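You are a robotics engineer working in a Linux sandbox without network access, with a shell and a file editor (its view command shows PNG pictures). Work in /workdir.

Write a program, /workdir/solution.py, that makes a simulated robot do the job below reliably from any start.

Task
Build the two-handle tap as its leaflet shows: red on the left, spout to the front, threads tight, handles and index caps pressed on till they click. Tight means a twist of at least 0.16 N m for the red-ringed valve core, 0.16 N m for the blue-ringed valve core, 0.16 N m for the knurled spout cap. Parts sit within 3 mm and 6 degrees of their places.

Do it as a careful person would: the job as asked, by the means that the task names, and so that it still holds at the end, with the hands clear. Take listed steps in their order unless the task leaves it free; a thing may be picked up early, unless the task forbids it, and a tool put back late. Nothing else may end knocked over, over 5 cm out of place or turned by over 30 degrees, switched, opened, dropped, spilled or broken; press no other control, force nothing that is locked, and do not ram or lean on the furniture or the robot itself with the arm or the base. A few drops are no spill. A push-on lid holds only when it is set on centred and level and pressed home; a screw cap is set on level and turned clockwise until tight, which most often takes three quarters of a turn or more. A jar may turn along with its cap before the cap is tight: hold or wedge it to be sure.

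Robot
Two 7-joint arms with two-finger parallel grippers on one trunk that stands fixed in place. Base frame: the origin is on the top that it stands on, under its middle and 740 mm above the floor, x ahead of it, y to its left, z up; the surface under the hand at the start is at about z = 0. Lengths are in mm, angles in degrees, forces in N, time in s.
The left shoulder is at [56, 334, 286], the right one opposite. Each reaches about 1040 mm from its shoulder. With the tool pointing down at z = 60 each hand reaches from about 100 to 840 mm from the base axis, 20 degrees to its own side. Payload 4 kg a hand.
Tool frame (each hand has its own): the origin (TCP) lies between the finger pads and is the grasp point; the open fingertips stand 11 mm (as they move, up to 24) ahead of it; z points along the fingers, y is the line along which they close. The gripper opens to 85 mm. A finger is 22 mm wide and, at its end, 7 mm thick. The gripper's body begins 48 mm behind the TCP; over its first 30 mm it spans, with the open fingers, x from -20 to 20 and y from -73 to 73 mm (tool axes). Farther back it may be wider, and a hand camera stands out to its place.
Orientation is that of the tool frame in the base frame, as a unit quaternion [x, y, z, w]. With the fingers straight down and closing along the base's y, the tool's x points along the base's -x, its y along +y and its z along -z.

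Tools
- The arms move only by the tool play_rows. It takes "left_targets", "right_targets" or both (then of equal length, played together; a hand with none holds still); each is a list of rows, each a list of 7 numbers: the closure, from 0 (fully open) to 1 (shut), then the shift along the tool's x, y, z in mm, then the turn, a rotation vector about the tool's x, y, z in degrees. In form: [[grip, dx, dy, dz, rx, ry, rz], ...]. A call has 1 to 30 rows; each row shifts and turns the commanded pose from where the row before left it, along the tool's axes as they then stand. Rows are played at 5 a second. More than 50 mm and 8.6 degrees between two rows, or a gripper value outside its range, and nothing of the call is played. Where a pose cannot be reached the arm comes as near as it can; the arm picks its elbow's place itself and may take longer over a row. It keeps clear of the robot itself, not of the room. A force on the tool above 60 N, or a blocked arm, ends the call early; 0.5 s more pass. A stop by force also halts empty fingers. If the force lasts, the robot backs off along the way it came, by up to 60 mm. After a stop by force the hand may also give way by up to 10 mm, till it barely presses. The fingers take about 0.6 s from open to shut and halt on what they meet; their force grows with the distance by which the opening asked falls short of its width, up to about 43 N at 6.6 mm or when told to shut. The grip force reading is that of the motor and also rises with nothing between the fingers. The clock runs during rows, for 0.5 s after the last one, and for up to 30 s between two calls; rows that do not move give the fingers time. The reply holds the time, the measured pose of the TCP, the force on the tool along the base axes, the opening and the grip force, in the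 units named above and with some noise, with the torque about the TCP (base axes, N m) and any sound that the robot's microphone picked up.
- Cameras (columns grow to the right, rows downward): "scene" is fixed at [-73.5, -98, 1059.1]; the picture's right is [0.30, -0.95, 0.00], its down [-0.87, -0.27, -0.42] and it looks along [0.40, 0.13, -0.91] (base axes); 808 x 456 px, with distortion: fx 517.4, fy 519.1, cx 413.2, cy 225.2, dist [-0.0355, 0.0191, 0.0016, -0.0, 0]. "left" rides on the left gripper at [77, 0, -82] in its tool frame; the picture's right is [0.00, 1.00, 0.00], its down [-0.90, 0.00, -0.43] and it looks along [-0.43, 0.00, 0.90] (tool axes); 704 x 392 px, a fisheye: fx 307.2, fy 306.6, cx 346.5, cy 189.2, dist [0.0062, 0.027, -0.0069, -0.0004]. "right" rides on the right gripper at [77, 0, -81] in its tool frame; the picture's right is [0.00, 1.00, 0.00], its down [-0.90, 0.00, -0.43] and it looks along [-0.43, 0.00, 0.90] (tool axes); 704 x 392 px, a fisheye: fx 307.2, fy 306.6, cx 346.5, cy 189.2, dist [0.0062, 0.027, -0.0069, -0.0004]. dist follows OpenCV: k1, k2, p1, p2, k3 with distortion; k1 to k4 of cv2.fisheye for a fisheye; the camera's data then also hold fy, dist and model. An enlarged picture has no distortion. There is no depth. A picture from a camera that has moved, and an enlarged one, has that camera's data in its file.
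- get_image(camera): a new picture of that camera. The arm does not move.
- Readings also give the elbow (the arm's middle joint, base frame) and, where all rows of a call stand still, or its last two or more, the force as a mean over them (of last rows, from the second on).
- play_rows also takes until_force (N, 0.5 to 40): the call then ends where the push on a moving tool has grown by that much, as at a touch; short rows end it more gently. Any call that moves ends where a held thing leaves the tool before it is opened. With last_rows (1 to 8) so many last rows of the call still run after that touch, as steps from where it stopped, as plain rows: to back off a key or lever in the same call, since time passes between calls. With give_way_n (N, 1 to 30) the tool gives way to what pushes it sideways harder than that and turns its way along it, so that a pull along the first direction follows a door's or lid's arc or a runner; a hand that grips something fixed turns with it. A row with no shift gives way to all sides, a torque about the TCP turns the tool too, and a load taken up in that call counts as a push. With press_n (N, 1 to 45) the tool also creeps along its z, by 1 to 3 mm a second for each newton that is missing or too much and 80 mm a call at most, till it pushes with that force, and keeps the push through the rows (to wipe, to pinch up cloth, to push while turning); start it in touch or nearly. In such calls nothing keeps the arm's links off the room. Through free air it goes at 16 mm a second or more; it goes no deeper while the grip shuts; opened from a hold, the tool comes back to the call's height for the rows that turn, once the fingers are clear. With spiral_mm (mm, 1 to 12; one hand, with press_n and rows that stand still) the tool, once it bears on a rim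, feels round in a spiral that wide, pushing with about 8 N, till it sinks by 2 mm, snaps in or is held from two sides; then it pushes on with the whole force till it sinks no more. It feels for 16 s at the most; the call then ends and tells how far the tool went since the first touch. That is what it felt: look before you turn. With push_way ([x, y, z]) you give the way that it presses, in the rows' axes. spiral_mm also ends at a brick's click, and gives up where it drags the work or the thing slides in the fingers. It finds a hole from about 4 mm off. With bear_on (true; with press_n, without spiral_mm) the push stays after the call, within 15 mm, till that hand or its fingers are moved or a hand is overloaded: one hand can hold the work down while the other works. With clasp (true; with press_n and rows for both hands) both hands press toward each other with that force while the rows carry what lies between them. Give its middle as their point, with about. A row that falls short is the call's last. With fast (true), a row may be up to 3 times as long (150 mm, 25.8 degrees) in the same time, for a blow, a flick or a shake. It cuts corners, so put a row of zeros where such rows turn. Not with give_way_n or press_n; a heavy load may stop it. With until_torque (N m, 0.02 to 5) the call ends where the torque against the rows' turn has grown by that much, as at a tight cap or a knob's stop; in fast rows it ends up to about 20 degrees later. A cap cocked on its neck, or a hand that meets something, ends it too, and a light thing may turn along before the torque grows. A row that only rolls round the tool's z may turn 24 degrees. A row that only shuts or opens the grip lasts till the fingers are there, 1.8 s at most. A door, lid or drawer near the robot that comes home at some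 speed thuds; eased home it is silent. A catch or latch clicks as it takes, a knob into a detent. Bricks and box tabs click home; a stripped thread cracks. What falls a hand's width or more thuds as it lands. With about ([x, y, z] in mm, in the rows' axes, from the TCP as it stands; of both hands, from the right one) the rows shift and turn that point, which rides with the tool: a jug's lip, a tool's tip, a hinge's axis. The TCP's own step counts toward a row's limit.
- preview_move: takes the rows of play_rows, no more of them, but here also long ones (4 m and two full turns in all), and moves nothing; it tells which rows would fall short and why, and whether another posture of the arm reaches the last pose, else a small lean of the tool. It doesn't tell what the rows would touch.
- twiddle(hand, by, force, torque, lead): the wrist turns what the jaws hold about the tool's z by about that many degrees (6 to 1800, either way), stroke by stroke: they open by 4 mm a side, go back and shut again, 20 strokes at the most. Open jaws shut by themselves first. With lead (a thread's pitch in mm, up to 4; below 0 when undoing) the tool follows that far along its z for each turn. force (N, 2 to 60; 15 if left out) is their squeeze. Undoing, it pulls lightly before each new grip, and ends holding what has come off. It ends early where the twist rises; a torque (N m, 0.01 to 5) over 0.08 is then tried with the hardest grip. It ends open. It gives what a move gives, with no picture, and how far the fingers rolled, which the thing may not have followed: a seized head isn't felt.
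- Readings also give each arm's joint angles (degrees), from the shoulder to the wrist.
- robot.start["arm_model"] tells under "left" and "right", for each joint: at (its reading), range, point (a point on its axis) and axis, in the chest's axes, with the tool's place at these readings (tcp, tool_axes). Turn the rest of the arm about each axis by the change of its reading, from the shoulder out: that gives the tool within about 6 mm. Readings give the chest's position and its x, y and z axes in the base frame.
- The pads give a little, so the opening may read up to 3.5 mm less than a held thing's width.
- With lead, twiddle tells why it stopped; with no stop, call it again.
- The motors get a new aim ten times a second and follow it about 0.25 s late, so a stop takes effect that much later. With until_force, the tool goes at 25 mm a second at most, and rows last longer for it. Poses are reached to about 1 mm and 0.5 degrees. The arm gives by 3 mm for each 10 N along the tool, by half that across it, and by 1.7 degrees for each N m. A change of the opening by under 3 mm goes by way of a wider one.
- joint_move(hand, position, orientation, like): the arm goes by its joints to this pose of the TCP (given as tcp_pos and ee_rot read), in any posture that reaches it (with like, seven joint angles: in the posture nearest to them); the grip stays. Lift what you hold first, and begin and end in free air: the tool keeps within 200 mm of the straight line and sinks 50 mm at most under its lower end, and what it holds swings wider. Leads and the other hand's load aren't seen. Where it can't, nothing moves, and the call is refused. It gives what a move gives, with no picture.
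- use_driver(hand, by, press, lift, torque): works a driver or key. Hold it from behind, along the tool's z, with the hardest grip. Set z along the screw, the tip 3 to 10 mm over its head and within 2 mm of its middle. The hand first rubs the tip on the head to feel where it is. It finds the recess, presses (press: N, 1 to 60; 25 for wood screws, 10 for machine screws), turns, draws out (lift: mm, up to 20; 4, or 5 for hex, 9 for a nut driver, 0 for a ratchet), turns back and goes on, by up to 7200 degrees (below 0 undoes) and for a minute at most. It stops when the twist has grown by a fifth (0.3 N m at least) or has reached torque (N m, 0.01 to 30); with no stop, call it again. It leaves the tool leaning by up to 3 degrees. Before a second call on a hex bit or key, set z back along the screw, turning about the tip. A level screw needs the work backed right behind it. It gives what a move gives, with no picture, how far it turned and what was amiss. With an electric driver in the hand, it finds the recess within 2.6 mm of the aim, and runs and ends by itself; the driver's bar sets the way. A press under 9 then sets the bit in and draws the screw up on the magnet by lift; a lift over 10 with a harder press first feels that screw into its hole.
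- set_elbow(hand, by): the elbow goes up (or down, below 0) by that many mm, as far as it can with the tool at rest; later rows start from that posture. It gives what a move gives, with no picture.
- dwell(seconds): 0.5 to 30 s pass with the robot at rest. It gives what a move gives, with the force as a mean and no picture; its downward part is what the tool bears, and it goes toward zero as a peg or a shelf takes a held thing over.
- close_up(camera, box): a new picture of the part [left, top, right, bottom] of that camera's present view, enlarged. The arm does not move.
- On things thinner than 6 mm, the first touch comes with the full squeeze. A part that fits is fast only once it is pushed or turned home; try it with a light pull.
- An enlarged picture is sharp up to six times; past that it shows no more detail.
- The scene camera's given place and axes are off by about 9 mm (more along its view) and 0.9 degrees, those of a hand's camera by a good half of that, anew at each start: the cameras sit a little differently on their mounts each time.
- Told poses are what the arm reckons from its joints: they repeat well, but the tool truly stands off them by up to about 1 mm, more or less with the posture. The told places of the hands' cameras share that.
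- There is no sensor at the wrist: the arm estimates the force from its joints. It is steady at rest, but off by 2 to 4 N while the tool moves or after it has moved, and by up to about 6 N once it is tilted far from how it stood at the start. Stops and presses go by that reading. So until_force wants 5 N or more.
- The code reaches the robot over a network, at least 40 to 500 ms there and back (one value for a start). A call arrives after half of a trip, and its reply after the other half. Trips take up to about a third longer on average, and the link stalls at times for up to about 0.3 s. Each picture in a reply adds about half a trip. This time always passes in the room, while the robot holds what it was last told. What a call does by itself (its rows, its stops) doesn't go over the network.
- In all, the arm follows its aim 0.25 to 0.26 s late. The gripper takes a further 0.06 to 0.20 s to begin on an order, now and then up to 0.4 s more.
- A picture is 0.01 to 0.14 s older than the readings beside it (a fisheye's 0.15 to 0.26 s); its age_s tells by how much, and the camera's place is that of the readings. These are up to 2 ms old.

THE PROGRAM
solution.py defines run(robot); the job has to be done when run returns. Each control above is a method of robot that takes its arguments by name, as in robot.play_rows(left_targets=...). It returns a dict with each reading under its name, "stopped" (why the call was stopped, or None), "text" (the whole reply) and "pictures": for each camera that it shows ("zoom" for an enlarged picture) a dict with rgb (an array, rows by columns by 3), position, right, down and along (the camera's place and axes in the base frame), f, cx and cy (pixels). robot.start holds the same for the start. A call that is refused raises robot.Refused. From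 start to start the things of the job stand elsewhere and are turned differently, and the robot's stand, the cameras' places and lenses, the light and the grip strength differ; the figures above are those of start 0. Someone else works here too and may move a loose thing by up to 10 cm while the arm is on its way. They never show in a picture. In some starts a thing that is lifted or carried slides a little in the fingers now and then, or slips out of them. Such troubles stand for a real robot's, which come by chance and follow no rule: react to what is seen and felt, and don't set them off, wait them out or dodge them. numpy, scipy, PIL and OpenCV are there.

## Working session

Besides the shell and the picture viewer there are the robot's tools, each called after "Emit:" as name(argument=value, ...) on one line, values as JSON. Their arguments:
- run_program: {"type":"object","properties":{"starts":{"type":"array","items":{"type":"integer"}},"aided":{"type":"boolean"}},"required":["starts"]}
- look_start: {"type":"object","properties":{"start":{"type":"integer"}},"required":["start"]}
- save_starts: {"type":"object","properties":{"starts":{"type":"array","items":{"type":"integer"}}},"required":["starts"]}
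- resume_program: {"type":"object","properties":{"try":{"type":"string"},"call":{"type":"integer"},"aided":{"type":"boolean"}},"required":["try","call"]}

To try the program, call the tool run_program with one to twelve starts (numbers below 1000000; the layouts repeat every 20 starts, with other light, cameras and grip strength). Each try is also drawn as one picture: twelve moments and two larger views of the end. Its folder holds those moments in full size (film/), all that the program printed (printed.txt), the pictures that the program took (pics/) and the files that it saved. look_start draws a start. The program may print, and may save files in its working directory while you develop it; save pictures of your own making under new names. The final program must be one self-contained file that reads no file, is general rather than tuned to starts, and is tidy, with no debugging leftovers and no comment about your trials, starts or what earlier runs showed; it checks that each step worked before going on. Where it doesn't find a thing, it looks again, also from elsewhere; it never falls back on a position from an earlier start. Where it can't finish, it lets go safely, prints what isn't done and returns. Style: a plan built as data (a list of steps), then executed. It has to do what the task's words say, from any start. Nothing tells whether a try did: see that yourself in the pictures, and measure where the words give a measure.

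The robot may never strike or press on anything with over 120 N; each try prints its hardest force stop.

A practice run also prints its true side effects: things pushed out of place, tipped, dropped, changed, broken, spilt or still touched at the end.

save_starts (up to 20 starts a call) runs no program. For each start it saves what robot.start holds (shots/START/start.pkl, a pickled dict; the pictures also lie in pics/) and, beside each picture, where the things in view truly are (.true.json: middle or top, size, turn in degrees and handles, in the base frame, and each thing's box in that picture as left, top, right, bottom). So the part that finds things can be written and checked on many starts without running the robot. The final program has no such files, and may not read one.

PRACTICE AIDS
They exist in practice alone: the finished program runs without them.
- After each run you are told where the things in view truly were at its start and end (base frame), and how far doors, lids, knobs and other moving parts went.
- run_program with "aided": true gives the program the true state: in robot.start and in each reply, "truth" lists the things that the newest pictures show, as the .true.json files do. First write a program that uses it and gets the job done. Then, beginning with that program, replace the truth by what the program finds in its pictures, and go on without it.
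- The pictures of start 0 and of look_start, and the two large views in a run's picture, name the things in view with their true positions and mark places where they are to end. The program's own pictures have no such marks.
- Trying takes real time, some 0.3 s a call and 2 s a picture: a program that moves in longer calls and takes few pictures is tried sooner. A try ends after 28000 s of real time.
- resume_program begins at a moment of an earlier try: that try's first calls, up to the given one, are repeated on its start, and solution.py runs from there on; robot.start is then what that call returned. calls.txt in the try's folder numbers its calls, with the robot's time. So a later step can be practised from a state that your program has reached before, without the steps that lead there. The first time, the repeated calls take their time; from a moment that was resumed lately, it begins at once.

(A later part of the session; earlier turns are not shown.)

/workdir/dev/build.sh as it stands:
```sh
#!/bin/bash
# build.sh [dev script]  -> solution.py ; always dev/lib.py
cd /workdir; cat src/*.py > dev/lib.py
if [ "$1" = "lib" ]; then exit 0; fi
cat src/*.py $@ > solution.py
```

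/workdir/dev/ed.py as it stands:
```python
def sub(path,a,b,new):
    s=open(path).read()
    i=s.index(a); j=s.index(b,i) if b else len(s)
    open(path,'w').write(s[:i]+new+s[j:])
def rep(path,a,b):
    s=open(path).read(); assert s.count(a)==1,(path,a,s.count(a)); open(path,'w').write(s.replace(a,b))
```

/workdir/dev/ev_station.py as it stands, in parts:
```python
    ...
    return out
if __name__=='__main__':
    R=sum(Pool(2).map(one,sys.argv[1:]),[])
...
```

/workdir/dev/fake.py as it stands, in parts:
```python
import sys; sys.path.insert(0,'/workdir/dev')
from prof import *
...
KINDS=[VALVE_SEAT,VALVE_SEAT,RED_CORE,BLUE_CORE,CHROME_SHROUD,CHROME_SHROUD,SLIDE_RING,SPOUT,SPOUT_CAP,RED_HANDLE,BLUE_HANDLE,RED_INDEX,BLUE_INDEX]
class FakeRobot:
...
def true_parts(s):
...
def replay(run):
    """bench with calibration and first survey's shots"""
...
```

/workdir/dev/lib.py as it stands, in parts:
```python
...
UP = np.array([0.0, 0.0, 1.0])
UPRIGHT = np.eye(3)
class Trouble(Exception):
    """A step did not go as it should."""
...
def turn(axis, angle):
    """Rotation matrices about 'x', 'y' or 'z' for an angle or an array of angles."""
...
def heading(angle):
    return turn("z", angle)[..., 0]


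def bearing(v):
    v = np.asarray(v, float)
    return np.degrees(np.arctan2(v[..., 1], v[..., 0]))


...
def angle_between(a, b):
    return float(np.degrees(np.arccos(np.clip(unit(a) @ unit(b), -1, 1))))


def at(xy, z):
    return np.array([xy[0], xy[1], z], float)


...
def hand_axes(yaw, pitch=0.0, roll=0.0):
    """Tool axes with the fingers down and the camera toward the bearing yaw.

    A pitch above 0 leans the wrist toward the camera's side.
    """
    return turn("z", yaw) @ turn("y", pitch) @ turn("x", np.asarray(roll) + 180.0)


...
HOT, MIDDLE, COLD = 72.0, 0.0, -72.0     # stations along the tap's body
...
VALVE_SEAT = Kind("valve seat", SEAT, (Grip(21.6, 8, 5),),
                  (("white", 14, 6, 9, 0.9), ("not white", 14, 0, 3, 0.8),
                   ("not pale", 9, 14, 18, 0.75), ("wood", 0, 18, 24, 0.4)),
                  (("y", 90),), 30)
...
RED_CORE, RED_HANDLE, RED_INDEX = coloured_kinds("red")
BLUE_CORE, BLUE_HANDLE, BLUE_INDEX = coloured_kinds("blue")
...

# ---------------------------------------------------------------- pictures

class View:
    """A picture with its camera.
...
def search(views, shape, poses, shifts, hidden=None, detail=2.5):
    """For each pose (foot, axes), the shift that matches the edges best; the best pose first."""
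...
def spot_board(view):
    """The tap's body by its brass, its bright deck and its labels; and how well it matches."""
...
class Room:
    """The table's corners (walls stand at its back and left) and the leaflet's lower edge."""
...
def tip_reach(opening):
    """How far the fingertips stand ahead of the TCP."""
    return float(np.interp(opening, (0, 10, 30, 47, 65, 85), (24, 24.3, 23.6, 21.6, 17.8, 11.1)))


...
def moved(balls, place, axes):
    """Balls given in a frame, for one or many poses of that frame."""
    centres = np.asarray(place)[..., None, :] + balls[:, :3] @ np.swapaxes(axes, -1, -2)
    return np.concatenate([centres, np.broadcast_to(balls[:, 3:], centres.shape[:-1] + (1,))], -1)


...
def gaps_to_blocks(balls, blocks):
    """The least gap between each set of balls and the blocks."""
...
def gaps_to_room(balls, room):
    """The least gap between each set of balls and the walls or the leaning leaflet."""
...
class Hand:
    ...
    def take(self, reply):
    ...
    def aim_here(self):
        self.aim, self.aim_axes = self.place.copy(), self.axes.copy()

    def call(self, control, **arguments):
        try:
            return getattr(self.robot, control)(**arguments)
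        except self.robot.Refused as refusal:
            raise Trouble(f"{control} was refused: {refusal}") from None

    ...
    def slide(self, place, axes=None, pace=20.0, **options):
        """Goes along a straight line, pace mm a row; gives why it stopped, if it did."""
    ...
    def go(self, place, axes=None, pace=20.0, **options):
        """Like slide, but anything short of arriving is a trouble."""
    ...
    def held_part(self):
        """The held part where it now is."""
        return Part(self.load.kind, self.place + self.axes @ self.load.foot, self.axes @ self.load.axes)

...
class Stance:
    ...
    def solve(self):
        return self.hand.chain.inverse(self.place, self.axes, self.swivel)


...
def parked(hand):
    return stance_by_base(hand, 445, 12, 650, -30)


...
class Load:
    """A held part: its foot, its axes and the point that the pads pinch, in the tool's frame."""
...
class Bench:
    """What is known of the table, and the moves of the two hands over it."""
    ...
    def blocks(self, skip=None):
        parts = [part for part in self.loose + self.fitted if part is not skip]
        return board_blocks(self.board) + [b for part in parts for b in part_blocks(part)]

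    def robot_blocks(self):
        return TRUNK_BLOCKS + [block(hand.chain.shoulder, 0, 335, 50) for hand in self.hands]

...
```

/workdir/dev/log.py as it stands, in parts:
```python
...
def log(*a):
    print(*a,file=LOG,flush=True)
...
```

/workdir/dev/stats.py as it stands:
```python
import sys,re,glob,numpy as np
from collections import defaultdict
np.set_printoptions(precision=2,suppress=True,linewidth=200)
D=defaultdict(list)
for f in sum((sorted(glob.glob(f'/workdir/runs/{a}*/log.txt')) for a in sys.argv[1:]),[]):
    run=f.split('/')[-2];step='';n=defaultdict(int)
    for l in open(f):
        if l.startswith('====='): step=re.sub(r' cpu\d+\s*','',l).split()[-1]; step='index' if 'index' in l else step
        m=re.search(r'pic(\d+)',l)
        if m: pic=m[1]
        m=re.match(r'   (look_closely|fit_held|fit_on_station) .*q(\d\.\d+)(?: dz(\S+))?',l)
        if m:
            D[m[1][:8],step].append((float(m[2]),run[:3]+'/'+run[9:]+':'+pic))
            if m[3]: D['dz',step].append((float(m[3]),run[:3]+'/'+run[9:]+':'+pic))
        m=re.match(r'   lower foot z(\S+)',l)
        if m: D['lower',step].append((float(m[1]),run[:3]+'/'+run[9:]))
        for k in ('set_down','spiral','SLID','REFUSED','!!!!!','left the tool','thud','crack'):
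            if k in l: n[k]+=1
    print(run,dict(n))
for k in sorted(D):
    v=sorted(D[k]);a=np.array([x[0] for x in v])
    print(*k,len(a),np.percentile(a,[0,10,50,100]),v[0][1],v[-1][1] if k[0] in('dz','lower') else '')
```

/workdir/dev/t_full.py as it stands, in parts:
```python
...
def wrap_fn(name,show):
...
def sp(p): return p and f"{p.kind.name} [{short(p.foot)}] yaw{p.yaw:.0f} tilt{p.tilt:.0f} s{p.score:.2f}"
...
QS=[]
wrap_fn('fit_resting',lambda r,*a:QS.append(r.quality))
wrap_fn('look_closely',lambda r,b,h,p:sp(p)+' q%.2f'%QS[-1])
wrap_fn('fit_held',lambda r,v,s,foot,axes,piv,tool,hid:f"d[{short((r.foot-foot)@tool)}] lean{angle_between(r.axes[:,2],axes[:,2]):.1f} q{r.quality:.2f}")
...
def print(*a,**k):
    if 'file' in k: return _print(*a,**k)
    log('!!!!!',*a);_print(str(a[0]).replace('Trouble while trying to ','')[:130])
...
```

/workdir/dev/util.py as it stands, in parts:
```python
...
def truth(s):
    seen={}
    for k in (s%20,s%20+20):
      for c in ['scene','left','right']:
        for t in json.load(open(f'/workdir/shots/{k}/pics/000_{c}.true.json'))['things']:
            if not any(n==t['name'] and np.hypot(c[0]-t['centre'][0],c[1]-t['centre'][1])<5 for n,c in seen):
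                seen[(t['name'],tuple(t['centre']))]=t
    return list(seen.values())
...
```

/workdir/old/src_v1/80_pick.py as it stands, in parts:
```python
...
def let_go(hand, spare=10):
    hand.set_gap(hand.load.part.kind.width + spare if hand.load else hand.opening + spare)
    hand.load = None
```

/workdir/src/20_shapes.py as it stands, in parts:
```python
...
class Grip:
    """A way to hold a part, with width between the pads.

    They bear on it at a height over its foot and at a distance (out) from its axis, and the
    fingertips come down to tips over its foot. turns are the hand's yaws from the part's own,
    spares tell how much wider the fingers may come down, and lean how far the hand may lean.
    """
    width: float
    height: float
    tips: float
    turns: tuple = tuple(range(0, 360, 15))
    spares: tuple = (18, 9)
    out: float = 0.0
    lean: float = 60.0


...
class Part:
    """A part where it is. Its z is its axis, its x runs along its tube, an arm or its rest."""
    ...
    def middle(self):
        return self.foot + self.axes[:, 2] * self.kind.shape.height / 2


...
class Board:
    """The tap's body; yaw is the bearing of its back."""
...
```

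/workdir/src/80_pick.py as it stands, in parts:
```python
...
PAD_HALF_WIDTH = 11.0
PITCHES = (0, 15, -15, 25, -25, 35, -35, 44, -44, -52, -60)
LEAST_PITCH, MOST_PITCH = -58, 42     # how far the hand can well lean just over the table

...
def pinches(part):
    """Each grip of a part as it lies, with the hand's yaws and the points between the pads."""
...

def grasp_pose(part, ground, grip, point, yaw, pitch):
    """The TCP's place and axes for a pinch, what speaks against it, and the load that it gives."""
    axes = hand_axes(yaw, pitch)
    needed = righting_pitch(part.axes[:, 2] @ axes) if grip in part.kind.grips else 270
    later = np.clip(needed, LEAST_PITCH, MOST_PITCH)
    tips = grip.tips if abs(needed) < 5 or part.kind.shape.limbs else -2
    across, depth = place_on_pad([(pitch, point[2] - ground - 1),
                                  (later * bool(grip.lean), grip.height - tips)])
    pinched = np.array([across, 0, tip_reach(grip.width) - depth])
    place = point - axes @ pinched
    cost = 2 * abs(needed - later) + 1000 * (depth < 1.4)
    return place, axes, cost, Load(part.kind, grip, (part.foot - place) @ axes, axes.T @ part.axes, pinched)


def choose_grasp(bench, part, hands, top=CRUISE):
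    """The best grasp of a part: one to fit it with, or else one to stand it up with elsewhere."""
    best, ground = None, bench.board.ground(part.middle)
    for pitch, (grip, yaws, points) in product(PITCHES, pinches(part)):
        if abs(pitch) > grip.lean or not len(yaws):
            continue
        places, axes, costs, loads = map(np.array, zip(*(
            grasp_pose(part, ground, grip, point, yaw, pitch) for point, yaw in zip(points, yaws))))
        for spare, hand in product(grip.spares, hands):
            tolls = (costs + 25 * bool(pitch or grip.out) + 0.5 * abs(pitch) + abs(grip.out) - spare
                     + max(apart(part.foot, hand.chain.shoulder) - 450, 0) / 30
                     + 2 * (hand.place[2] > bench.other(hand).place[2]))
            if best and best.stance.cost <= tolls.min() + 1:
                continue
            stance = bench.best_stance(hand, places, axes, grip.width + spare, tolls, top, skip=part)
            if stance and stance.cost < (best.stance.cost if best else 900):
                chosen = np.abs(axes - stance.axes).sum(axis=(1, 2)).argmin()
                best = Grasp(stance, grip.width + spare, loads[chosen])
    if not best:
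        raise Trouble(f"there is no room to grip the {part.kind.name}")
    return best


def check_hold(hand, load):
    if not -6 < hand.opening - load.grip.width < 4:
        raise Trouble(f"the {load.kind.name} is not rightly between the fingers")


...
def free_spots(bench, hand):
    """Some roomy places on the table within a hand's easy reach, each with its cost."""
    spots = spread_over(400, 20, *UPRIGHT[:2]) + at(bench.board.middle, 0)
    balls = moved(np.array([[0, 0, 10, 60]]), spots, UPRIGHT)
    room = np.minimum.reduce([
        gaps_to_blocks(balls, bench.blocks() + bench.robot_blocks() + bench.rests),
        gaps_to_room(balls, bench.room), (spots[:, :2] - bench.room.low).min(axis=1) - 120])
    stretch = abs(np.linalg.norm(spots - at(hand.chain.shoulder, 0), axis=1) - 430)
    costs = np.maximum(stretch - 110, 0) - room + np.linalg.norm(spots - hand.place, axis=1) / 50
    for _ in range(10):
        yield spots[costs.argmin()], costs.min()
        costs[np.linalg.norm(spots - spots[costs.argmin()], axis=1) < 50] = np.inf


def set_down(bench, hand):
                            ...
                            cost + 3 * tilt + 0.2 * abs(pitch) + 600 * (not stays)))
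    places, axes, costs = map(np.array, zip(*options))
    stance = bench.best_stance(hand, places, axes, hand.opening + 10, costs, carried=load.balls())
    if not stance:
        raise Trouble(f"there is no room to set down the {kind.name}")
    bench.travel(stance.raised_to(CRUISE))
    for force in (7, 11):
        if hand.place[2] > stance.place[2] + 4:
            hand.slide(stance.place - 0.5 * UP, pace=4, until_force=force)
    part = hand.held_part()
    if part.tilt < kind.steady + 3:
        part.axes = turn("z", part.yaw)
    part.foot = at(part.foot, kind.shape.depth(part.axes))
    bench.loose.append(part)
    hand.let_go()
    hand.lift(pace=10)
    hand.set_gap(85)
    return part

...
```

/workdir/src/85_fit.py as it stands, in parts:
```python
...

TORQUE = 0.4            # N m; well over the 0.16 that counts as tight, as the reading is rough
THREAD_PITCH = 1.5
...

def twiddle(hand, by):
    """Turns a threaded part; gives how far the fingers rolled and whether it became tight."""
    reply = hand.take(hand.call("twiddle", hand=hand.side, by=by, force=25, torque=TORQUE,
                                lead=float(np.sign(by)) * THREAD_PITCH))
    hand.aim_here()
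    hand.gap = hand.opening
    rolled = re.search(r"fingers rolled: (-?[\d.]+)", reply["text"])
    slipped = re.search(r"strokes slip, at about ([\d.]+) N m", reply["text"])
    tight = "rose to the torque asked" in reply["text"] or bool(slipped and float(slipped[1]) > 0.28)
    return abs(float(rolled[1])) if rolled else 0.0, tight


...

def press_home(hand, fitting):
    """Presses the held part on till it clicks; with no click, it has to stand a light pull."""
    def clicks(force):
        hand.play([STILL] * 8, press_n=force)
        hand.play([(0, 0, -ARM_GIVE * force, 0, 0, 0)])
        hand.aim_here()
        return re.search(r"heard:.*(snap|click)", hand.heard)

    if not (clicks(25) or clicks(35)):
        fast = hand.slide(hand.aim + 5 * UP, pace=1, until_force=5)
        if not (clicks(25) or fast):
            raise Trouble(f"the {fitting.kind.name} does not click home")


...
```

```bash
cd /workdir && python - <<'E'
import sys; sys.path.insert(0,'dev')
from ed import *
rep('src/85_fit.py','TORQUE = 0.4            # N m; well over the 0.16 that counts as tight, as the reading is rough',
 'TORQUE = 0.28           # N m; well over the 0.16 that counts as tight, as the reading is rough\nLEAST_TORQUE = 0.2      # what will do if the fingers slip before that')
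sub('src/85_fit.py','def twiddle','def press_home','''def twiddle(hand):
    """Turns a threaded part on; gives how far the fingers rolled and whether it became tight."""
    reply = hand.take(hand.call("twiddle", hand=hand.side, by=1500, force=25, torque=TORQUE,
                                lead=THREAD_PITCH))
    hand.aim_here()
    hand.gap, hand.load = hand.opening, None
    rolled = re.search(r"fingers rolled: -?([\\d.]+)", reply["text"])
    slipped = re.search(r"strokes slip, at about ([\\d.]+) N m", reply["text"])
    twist = TORQUE if "rose to the torque" in reply["text"] else float(slipped[1]) if slipped else 0
    return float(rolled[1]) if rolled else 0.0, twist >= LEAST_TORQUE


def screw_tight(hand, fitting):
    """Screws the held part down till it is tight, and is so again with a new grip."""
    grip, height = hand.load.grip, min(hand.held_part().foot[2], fitting.rest)
    was_tight = False
    for _ in range(7):
        place = hand.board.place(fitting.station,
                                 max(height, fitting.home + 1) + grip.tips + tip_reach(grip.width))
        if np.linalg.norm(hand.place - place) > 1.5 or angle_between(hand.axes[:, 2], -UP) > 1.5:
            hand.let_go()
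            hand.go(place, hand_axes(bearing(hand.axes[:, 0])), pace=3)
        rolled, tight = twiddle(hand)
        if tight and was_tight and rolled < 500:
            return
        was_tight, height = tight, height - THREAD_PITCH * rolled / 360
    raise Trouble(f"the {fitting.kind.name} does not become tight")


''')
rep('src/20_shapes.py','    turns: tuple = tuple(range(0, 360, 15))\n    spares','    turns: tuple = tuple(range(0, 360, 6))\n    spares')
# off-centre pinches
rep('src/80_pick.py','PITCHES = (0, 15, -15, 25, -25, 35, -35, 44, -44, -52, -60)\n',
 '''# How the hand may stand at a part: its pitch, and how far off the pads' middle they pinch.
STANDS = ((0, 0), (0, 5), (0, -5), *product((15, -15, 25, -25, 35, -35, 44, -44, -52, -60), (0,)))
''')
rep('src/80_pick.py','def grasp_pose(part, ground, grip, point, yaw, pitch):','def grasp_pose(part, ground, grip, point, yaw, pitch, aside):')
rep('src/80_pick.py','''    pinched = np.array([across, 0, tip_reach(grip.width) - depth])
    place = point - axes @ pinched
    cost = 2 * abs(needed - later) + 1000 * (depth < 1.4)
    return place, axes, cost, Load(part.kind, grip, (part.foot - place) @ axes, axes.T @ part.axes, pinched)
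''','''    pinched = np.array([across + aside, 0, tip_reach(grip.width) - depth])
    place = point - axes @ pinched
    load = Load(part.kind, grip, (part.foot - place) @ axes, axes.T @ part.axes, pinched)
    unsound = depth < 1.4 or aside and not load.ready
    return place, axes, 2 * abs(needed - later) + 60 * (not load.ready) + 1000 * unsound, load
''')
rep('src/80_pick.py','for pitch, (grip, yaws, points) in product(PITCHES, pinches(part)):','for (pitch, aside), (grip, yaws, points) in product(STANDS, pinches(part)):')
rep('src/80_pick.py','''            grasp_pose(part, ground, grip, point, yaw, pitch) for point, yaw in zip(points, yaws))))''','''            grasp_pose(part, ground, grip, *pinch, pitch, aside) for pinch in zip(points, yaws))))''')
rep('src/80_pick.py','costs + 25 * bool(pitch or grip.out) + 0.5 * abs(pitch)','costs + 3 * abs(aside) + 0.5 * abs(pitch)')
# staging spots
sub('src/80_pick.py','    balls = moved(np.array([[0, 0, 10, 60]])','    for _ in range(10):','''    low, high = (moved(np.array([ball]), spots, UPRIGHT) for ball in ((0, 0, 10, 60), (0, 0, 150, 130)))
    room = np.minimum.reduce([
        gaps_to_blocks(low, bench.blocks() + bench.rests), gaps_to_blocks(high, bench.robot_blocks()),
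        gaps_to_room(low, bench.room), gaps_to_room(high, bench.room),
        (spots[:, :2] - bench.room.low).min(axis=1) - 120])
    stretch = abs(np.linalg.norm(spots - at(hand.chain.shoulder, 0), axis=1) - 430)
    costs = np.maximum(stretch - 110, 0) - room + np.linalg.norm(spots - hand.place, axis=1) / 50
    costs += 30 * (np.linalg.norm(spots - at(hand.place, 0), axis=1) < 30) * (bench.tries % 2)
''')
rep('src/80_pick.py','''            hand.slide(stance.place - 0.5 * UP, pace=4, until_force=force)
''','''            hand.slide(stance.place - 0.5 * UP, pace=4, until_force=force)
            check_hold(hand, load)
''')
rep('src/80_pick.py','''    costs += 30 * (np.linalg.norm(spots - at(hand.place, 0), axis=1) < 30) * (bench.tries % 2)\n''','')
rep('dev/t_full.py',"wrap_fn('look_closely',lambda r,b,h,p:sp(p)+' q%.2f'%QS[-1])","""wrap_fn('look_closely',lambda r,b,h,p:sp(p)+' q%.2f'%max(QS))
_lc=look_closely
def look_closely(*a):
    QS.clear()
    try: return _lc(*a)
    except Trouble: log('   QS',np.round(QS,2).tolist());raise""")
E
dev/build.sh lib
cat > dev/ev_grasp.py <<'E'
import sys,time; sys.path.insert(0,'/workdir/dev')
from fake import *
from multiprocessing import Pool
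def one(s):
    b=Bench(FakeRobot(s),KINDS);T=truth(s)
    for h in b.hands: h.joints=parked(h).solve()[0]; h.place=parked(h).place
    b.board=spot_board(View(b.hands[0].robot.start['pictures']['scene']))[1]
    b.board=Board(at(np.round((b.board.middle[:2]-(5,0))/50)*50+(5,0),0),0)
    L=[t for t in T if 'leaflet' in t['name']][0];yaw=L['yaw']+90
    b.loose=[Part(*p) for p in true_parts(s)]
    b.room=Room(np.array([-150,-500]),np.array([L['centre'][0]+90,max(max(p.foot[1] for p in b.loose)+35,420)]),at(L['centre'],0)-72*heading(yaw),yaw)
    out=[]
    for k in KINDS:
        P=[p for p in b.loose if p.kind is k]
        if not P: continue
        t=time.time()
        try:
            g=choose_grasp(b,P[0],b.hands)
            if g.stance.cost>10: out.append(f"{k.name.split()[-1]}{P[0].foot[:2].round().astype(int).tolist()}{'' if g.load.ready else 'R'}c{g.stance.cost:.0f}t{time.time()-t:.0f}")
        except Trouble: out.append(f'NONE {k.name} {P[0].foot}')
        b.loose.remove(P[0])
    return f"{s} {b.board.middle[:2]} "+' '.join(out).replace(', ',',')
if __name__=='__main__':
    for l in Pool(2).map(one,range(20)): print(l)
E
time python dev/ev_grasp.py
```

```text
0 [355.   0.] cap[179,286]Rc55t1
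1 [355.   0.] core[116,-253]Rc60t1 shroud[374,386]Rc55t1 cap[218,331]Rc55t1
2 [ 355. -100.] shroud[92,18]Rc55t3 handle[294,-364]Rc50t0 cap[198,-360]Rc55t1
3 [255. -50.] handle[154,221]Rc54t0 handle[221,-303]c24t0
4 [305. -50.] seat[220,392]Rc68t1 core[26,222]Rc56t1 core[73,-240]Rc60t2 cap[174,-409]Rc55t0
5 [305.  50.] cap[464,419]Rc55t1 handle[380,402]Rc50t0 cap[297,398]Rc50t0 cap[173,-277]Rc55t1
6 [355. -50.] seat[165,252]Rc55t1 shroud[202,-284]Rc55t1
7 [ 355. -100.] 
8 [ 355. -100.] 
9 [ 355. -100.] core[53,200]Rc53t1 shroud[171,-320]Rc57t1
10 [ 355. -100.] shroud[203,-288]Rc55t1
11 [305. -50.] seat[189,-400]Rc55t0 core[170,390]Rc88t2 core[156,-217]Rc53t1 cap[166,252]Rc55t1 cap[196,-458]Rc50t0
12 [305.  50.] seat[252,-379]Rc50t0 core[231,529]Rc79t2 core[1,-214]Rc53t1 cap[274,379]Rc50t0 cap[135,-325]Rc60t2
13 [ 355. -100.] seat[239,-448]Rc50t0 cap[175,241]Rc54t1
14 [355.  50.] seat[538,410]Rc56t1 cap[159,344]Rc60t1
15 [355.   0.] core[236,381]Rc62t1 shroud[226,-327]c12t1 cap[175,-265]Rc55t1
16 [355.   0.] seat[201,-298]Rc55t1 core[191,305]Rc55t1
17 [355. -50.] cap[281,-379]Rc50t0
18 [ 255. -100.] seat[190,-274]Rc55t1 handle[233,-398]Rc50t0 cap[128,255]Rc60t1
19 [205.   0.] seat[58,62]Rc58t4 NONE blue-ringed valve core [189.  18.   0.] shroud[169,465]Rc82t1 handle[281,378]Rc50t0 cap[208,302]Rc55t1 cap[267,-384]Rc50t0
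real	0m41.584s
user	1m8.999s
sys	0m0.590s
```

```bash
cd /workdir && cat > /tmp/d.py <<'E'
import sys; sys.path.insert(0,'/workdir/dev')
from fake import *
b,_,s=replay('019_start39')
for h in b.hands: h.joints=parked(h).solve()[0]; h.place=parked(h).place
b.loose=[Part(*p) for p in true_parts(s) if p[0] not in (VALVE_SEAT,RED_CORE)]
b.fitted=[Part(RED_CORE,b.board.place(HOT,58),UPRIGHT)]
part=[p for p in b.loose if p.kind is BLUE_CORE][0]; part.foot=np.array([189.4,19.2,0])
for yaw in (0,1.5,3):
    part.axes=turn('z',yaw)
    g=choose_grasp(b,part,b.hands);print(g.stance.hand.side,g.stance.place,bearing(g.stance.axes[:,0]),g.stance.cost,g.load.ready,g.gap)
E
python /tmp/d.py; dev/build.sh dev/log.py dev/t_full.py
```

```text
right [189.4   19.2   36.54] 180.0 1.6287666520615716 True 48.5
right [189.4   19.2   36.54] 1.5000000000000002 1.8814385292110773 True 48.5
left [184.41  18.94  36.54] -177.00000000000003 6.1959933983444895 True 48.5
```

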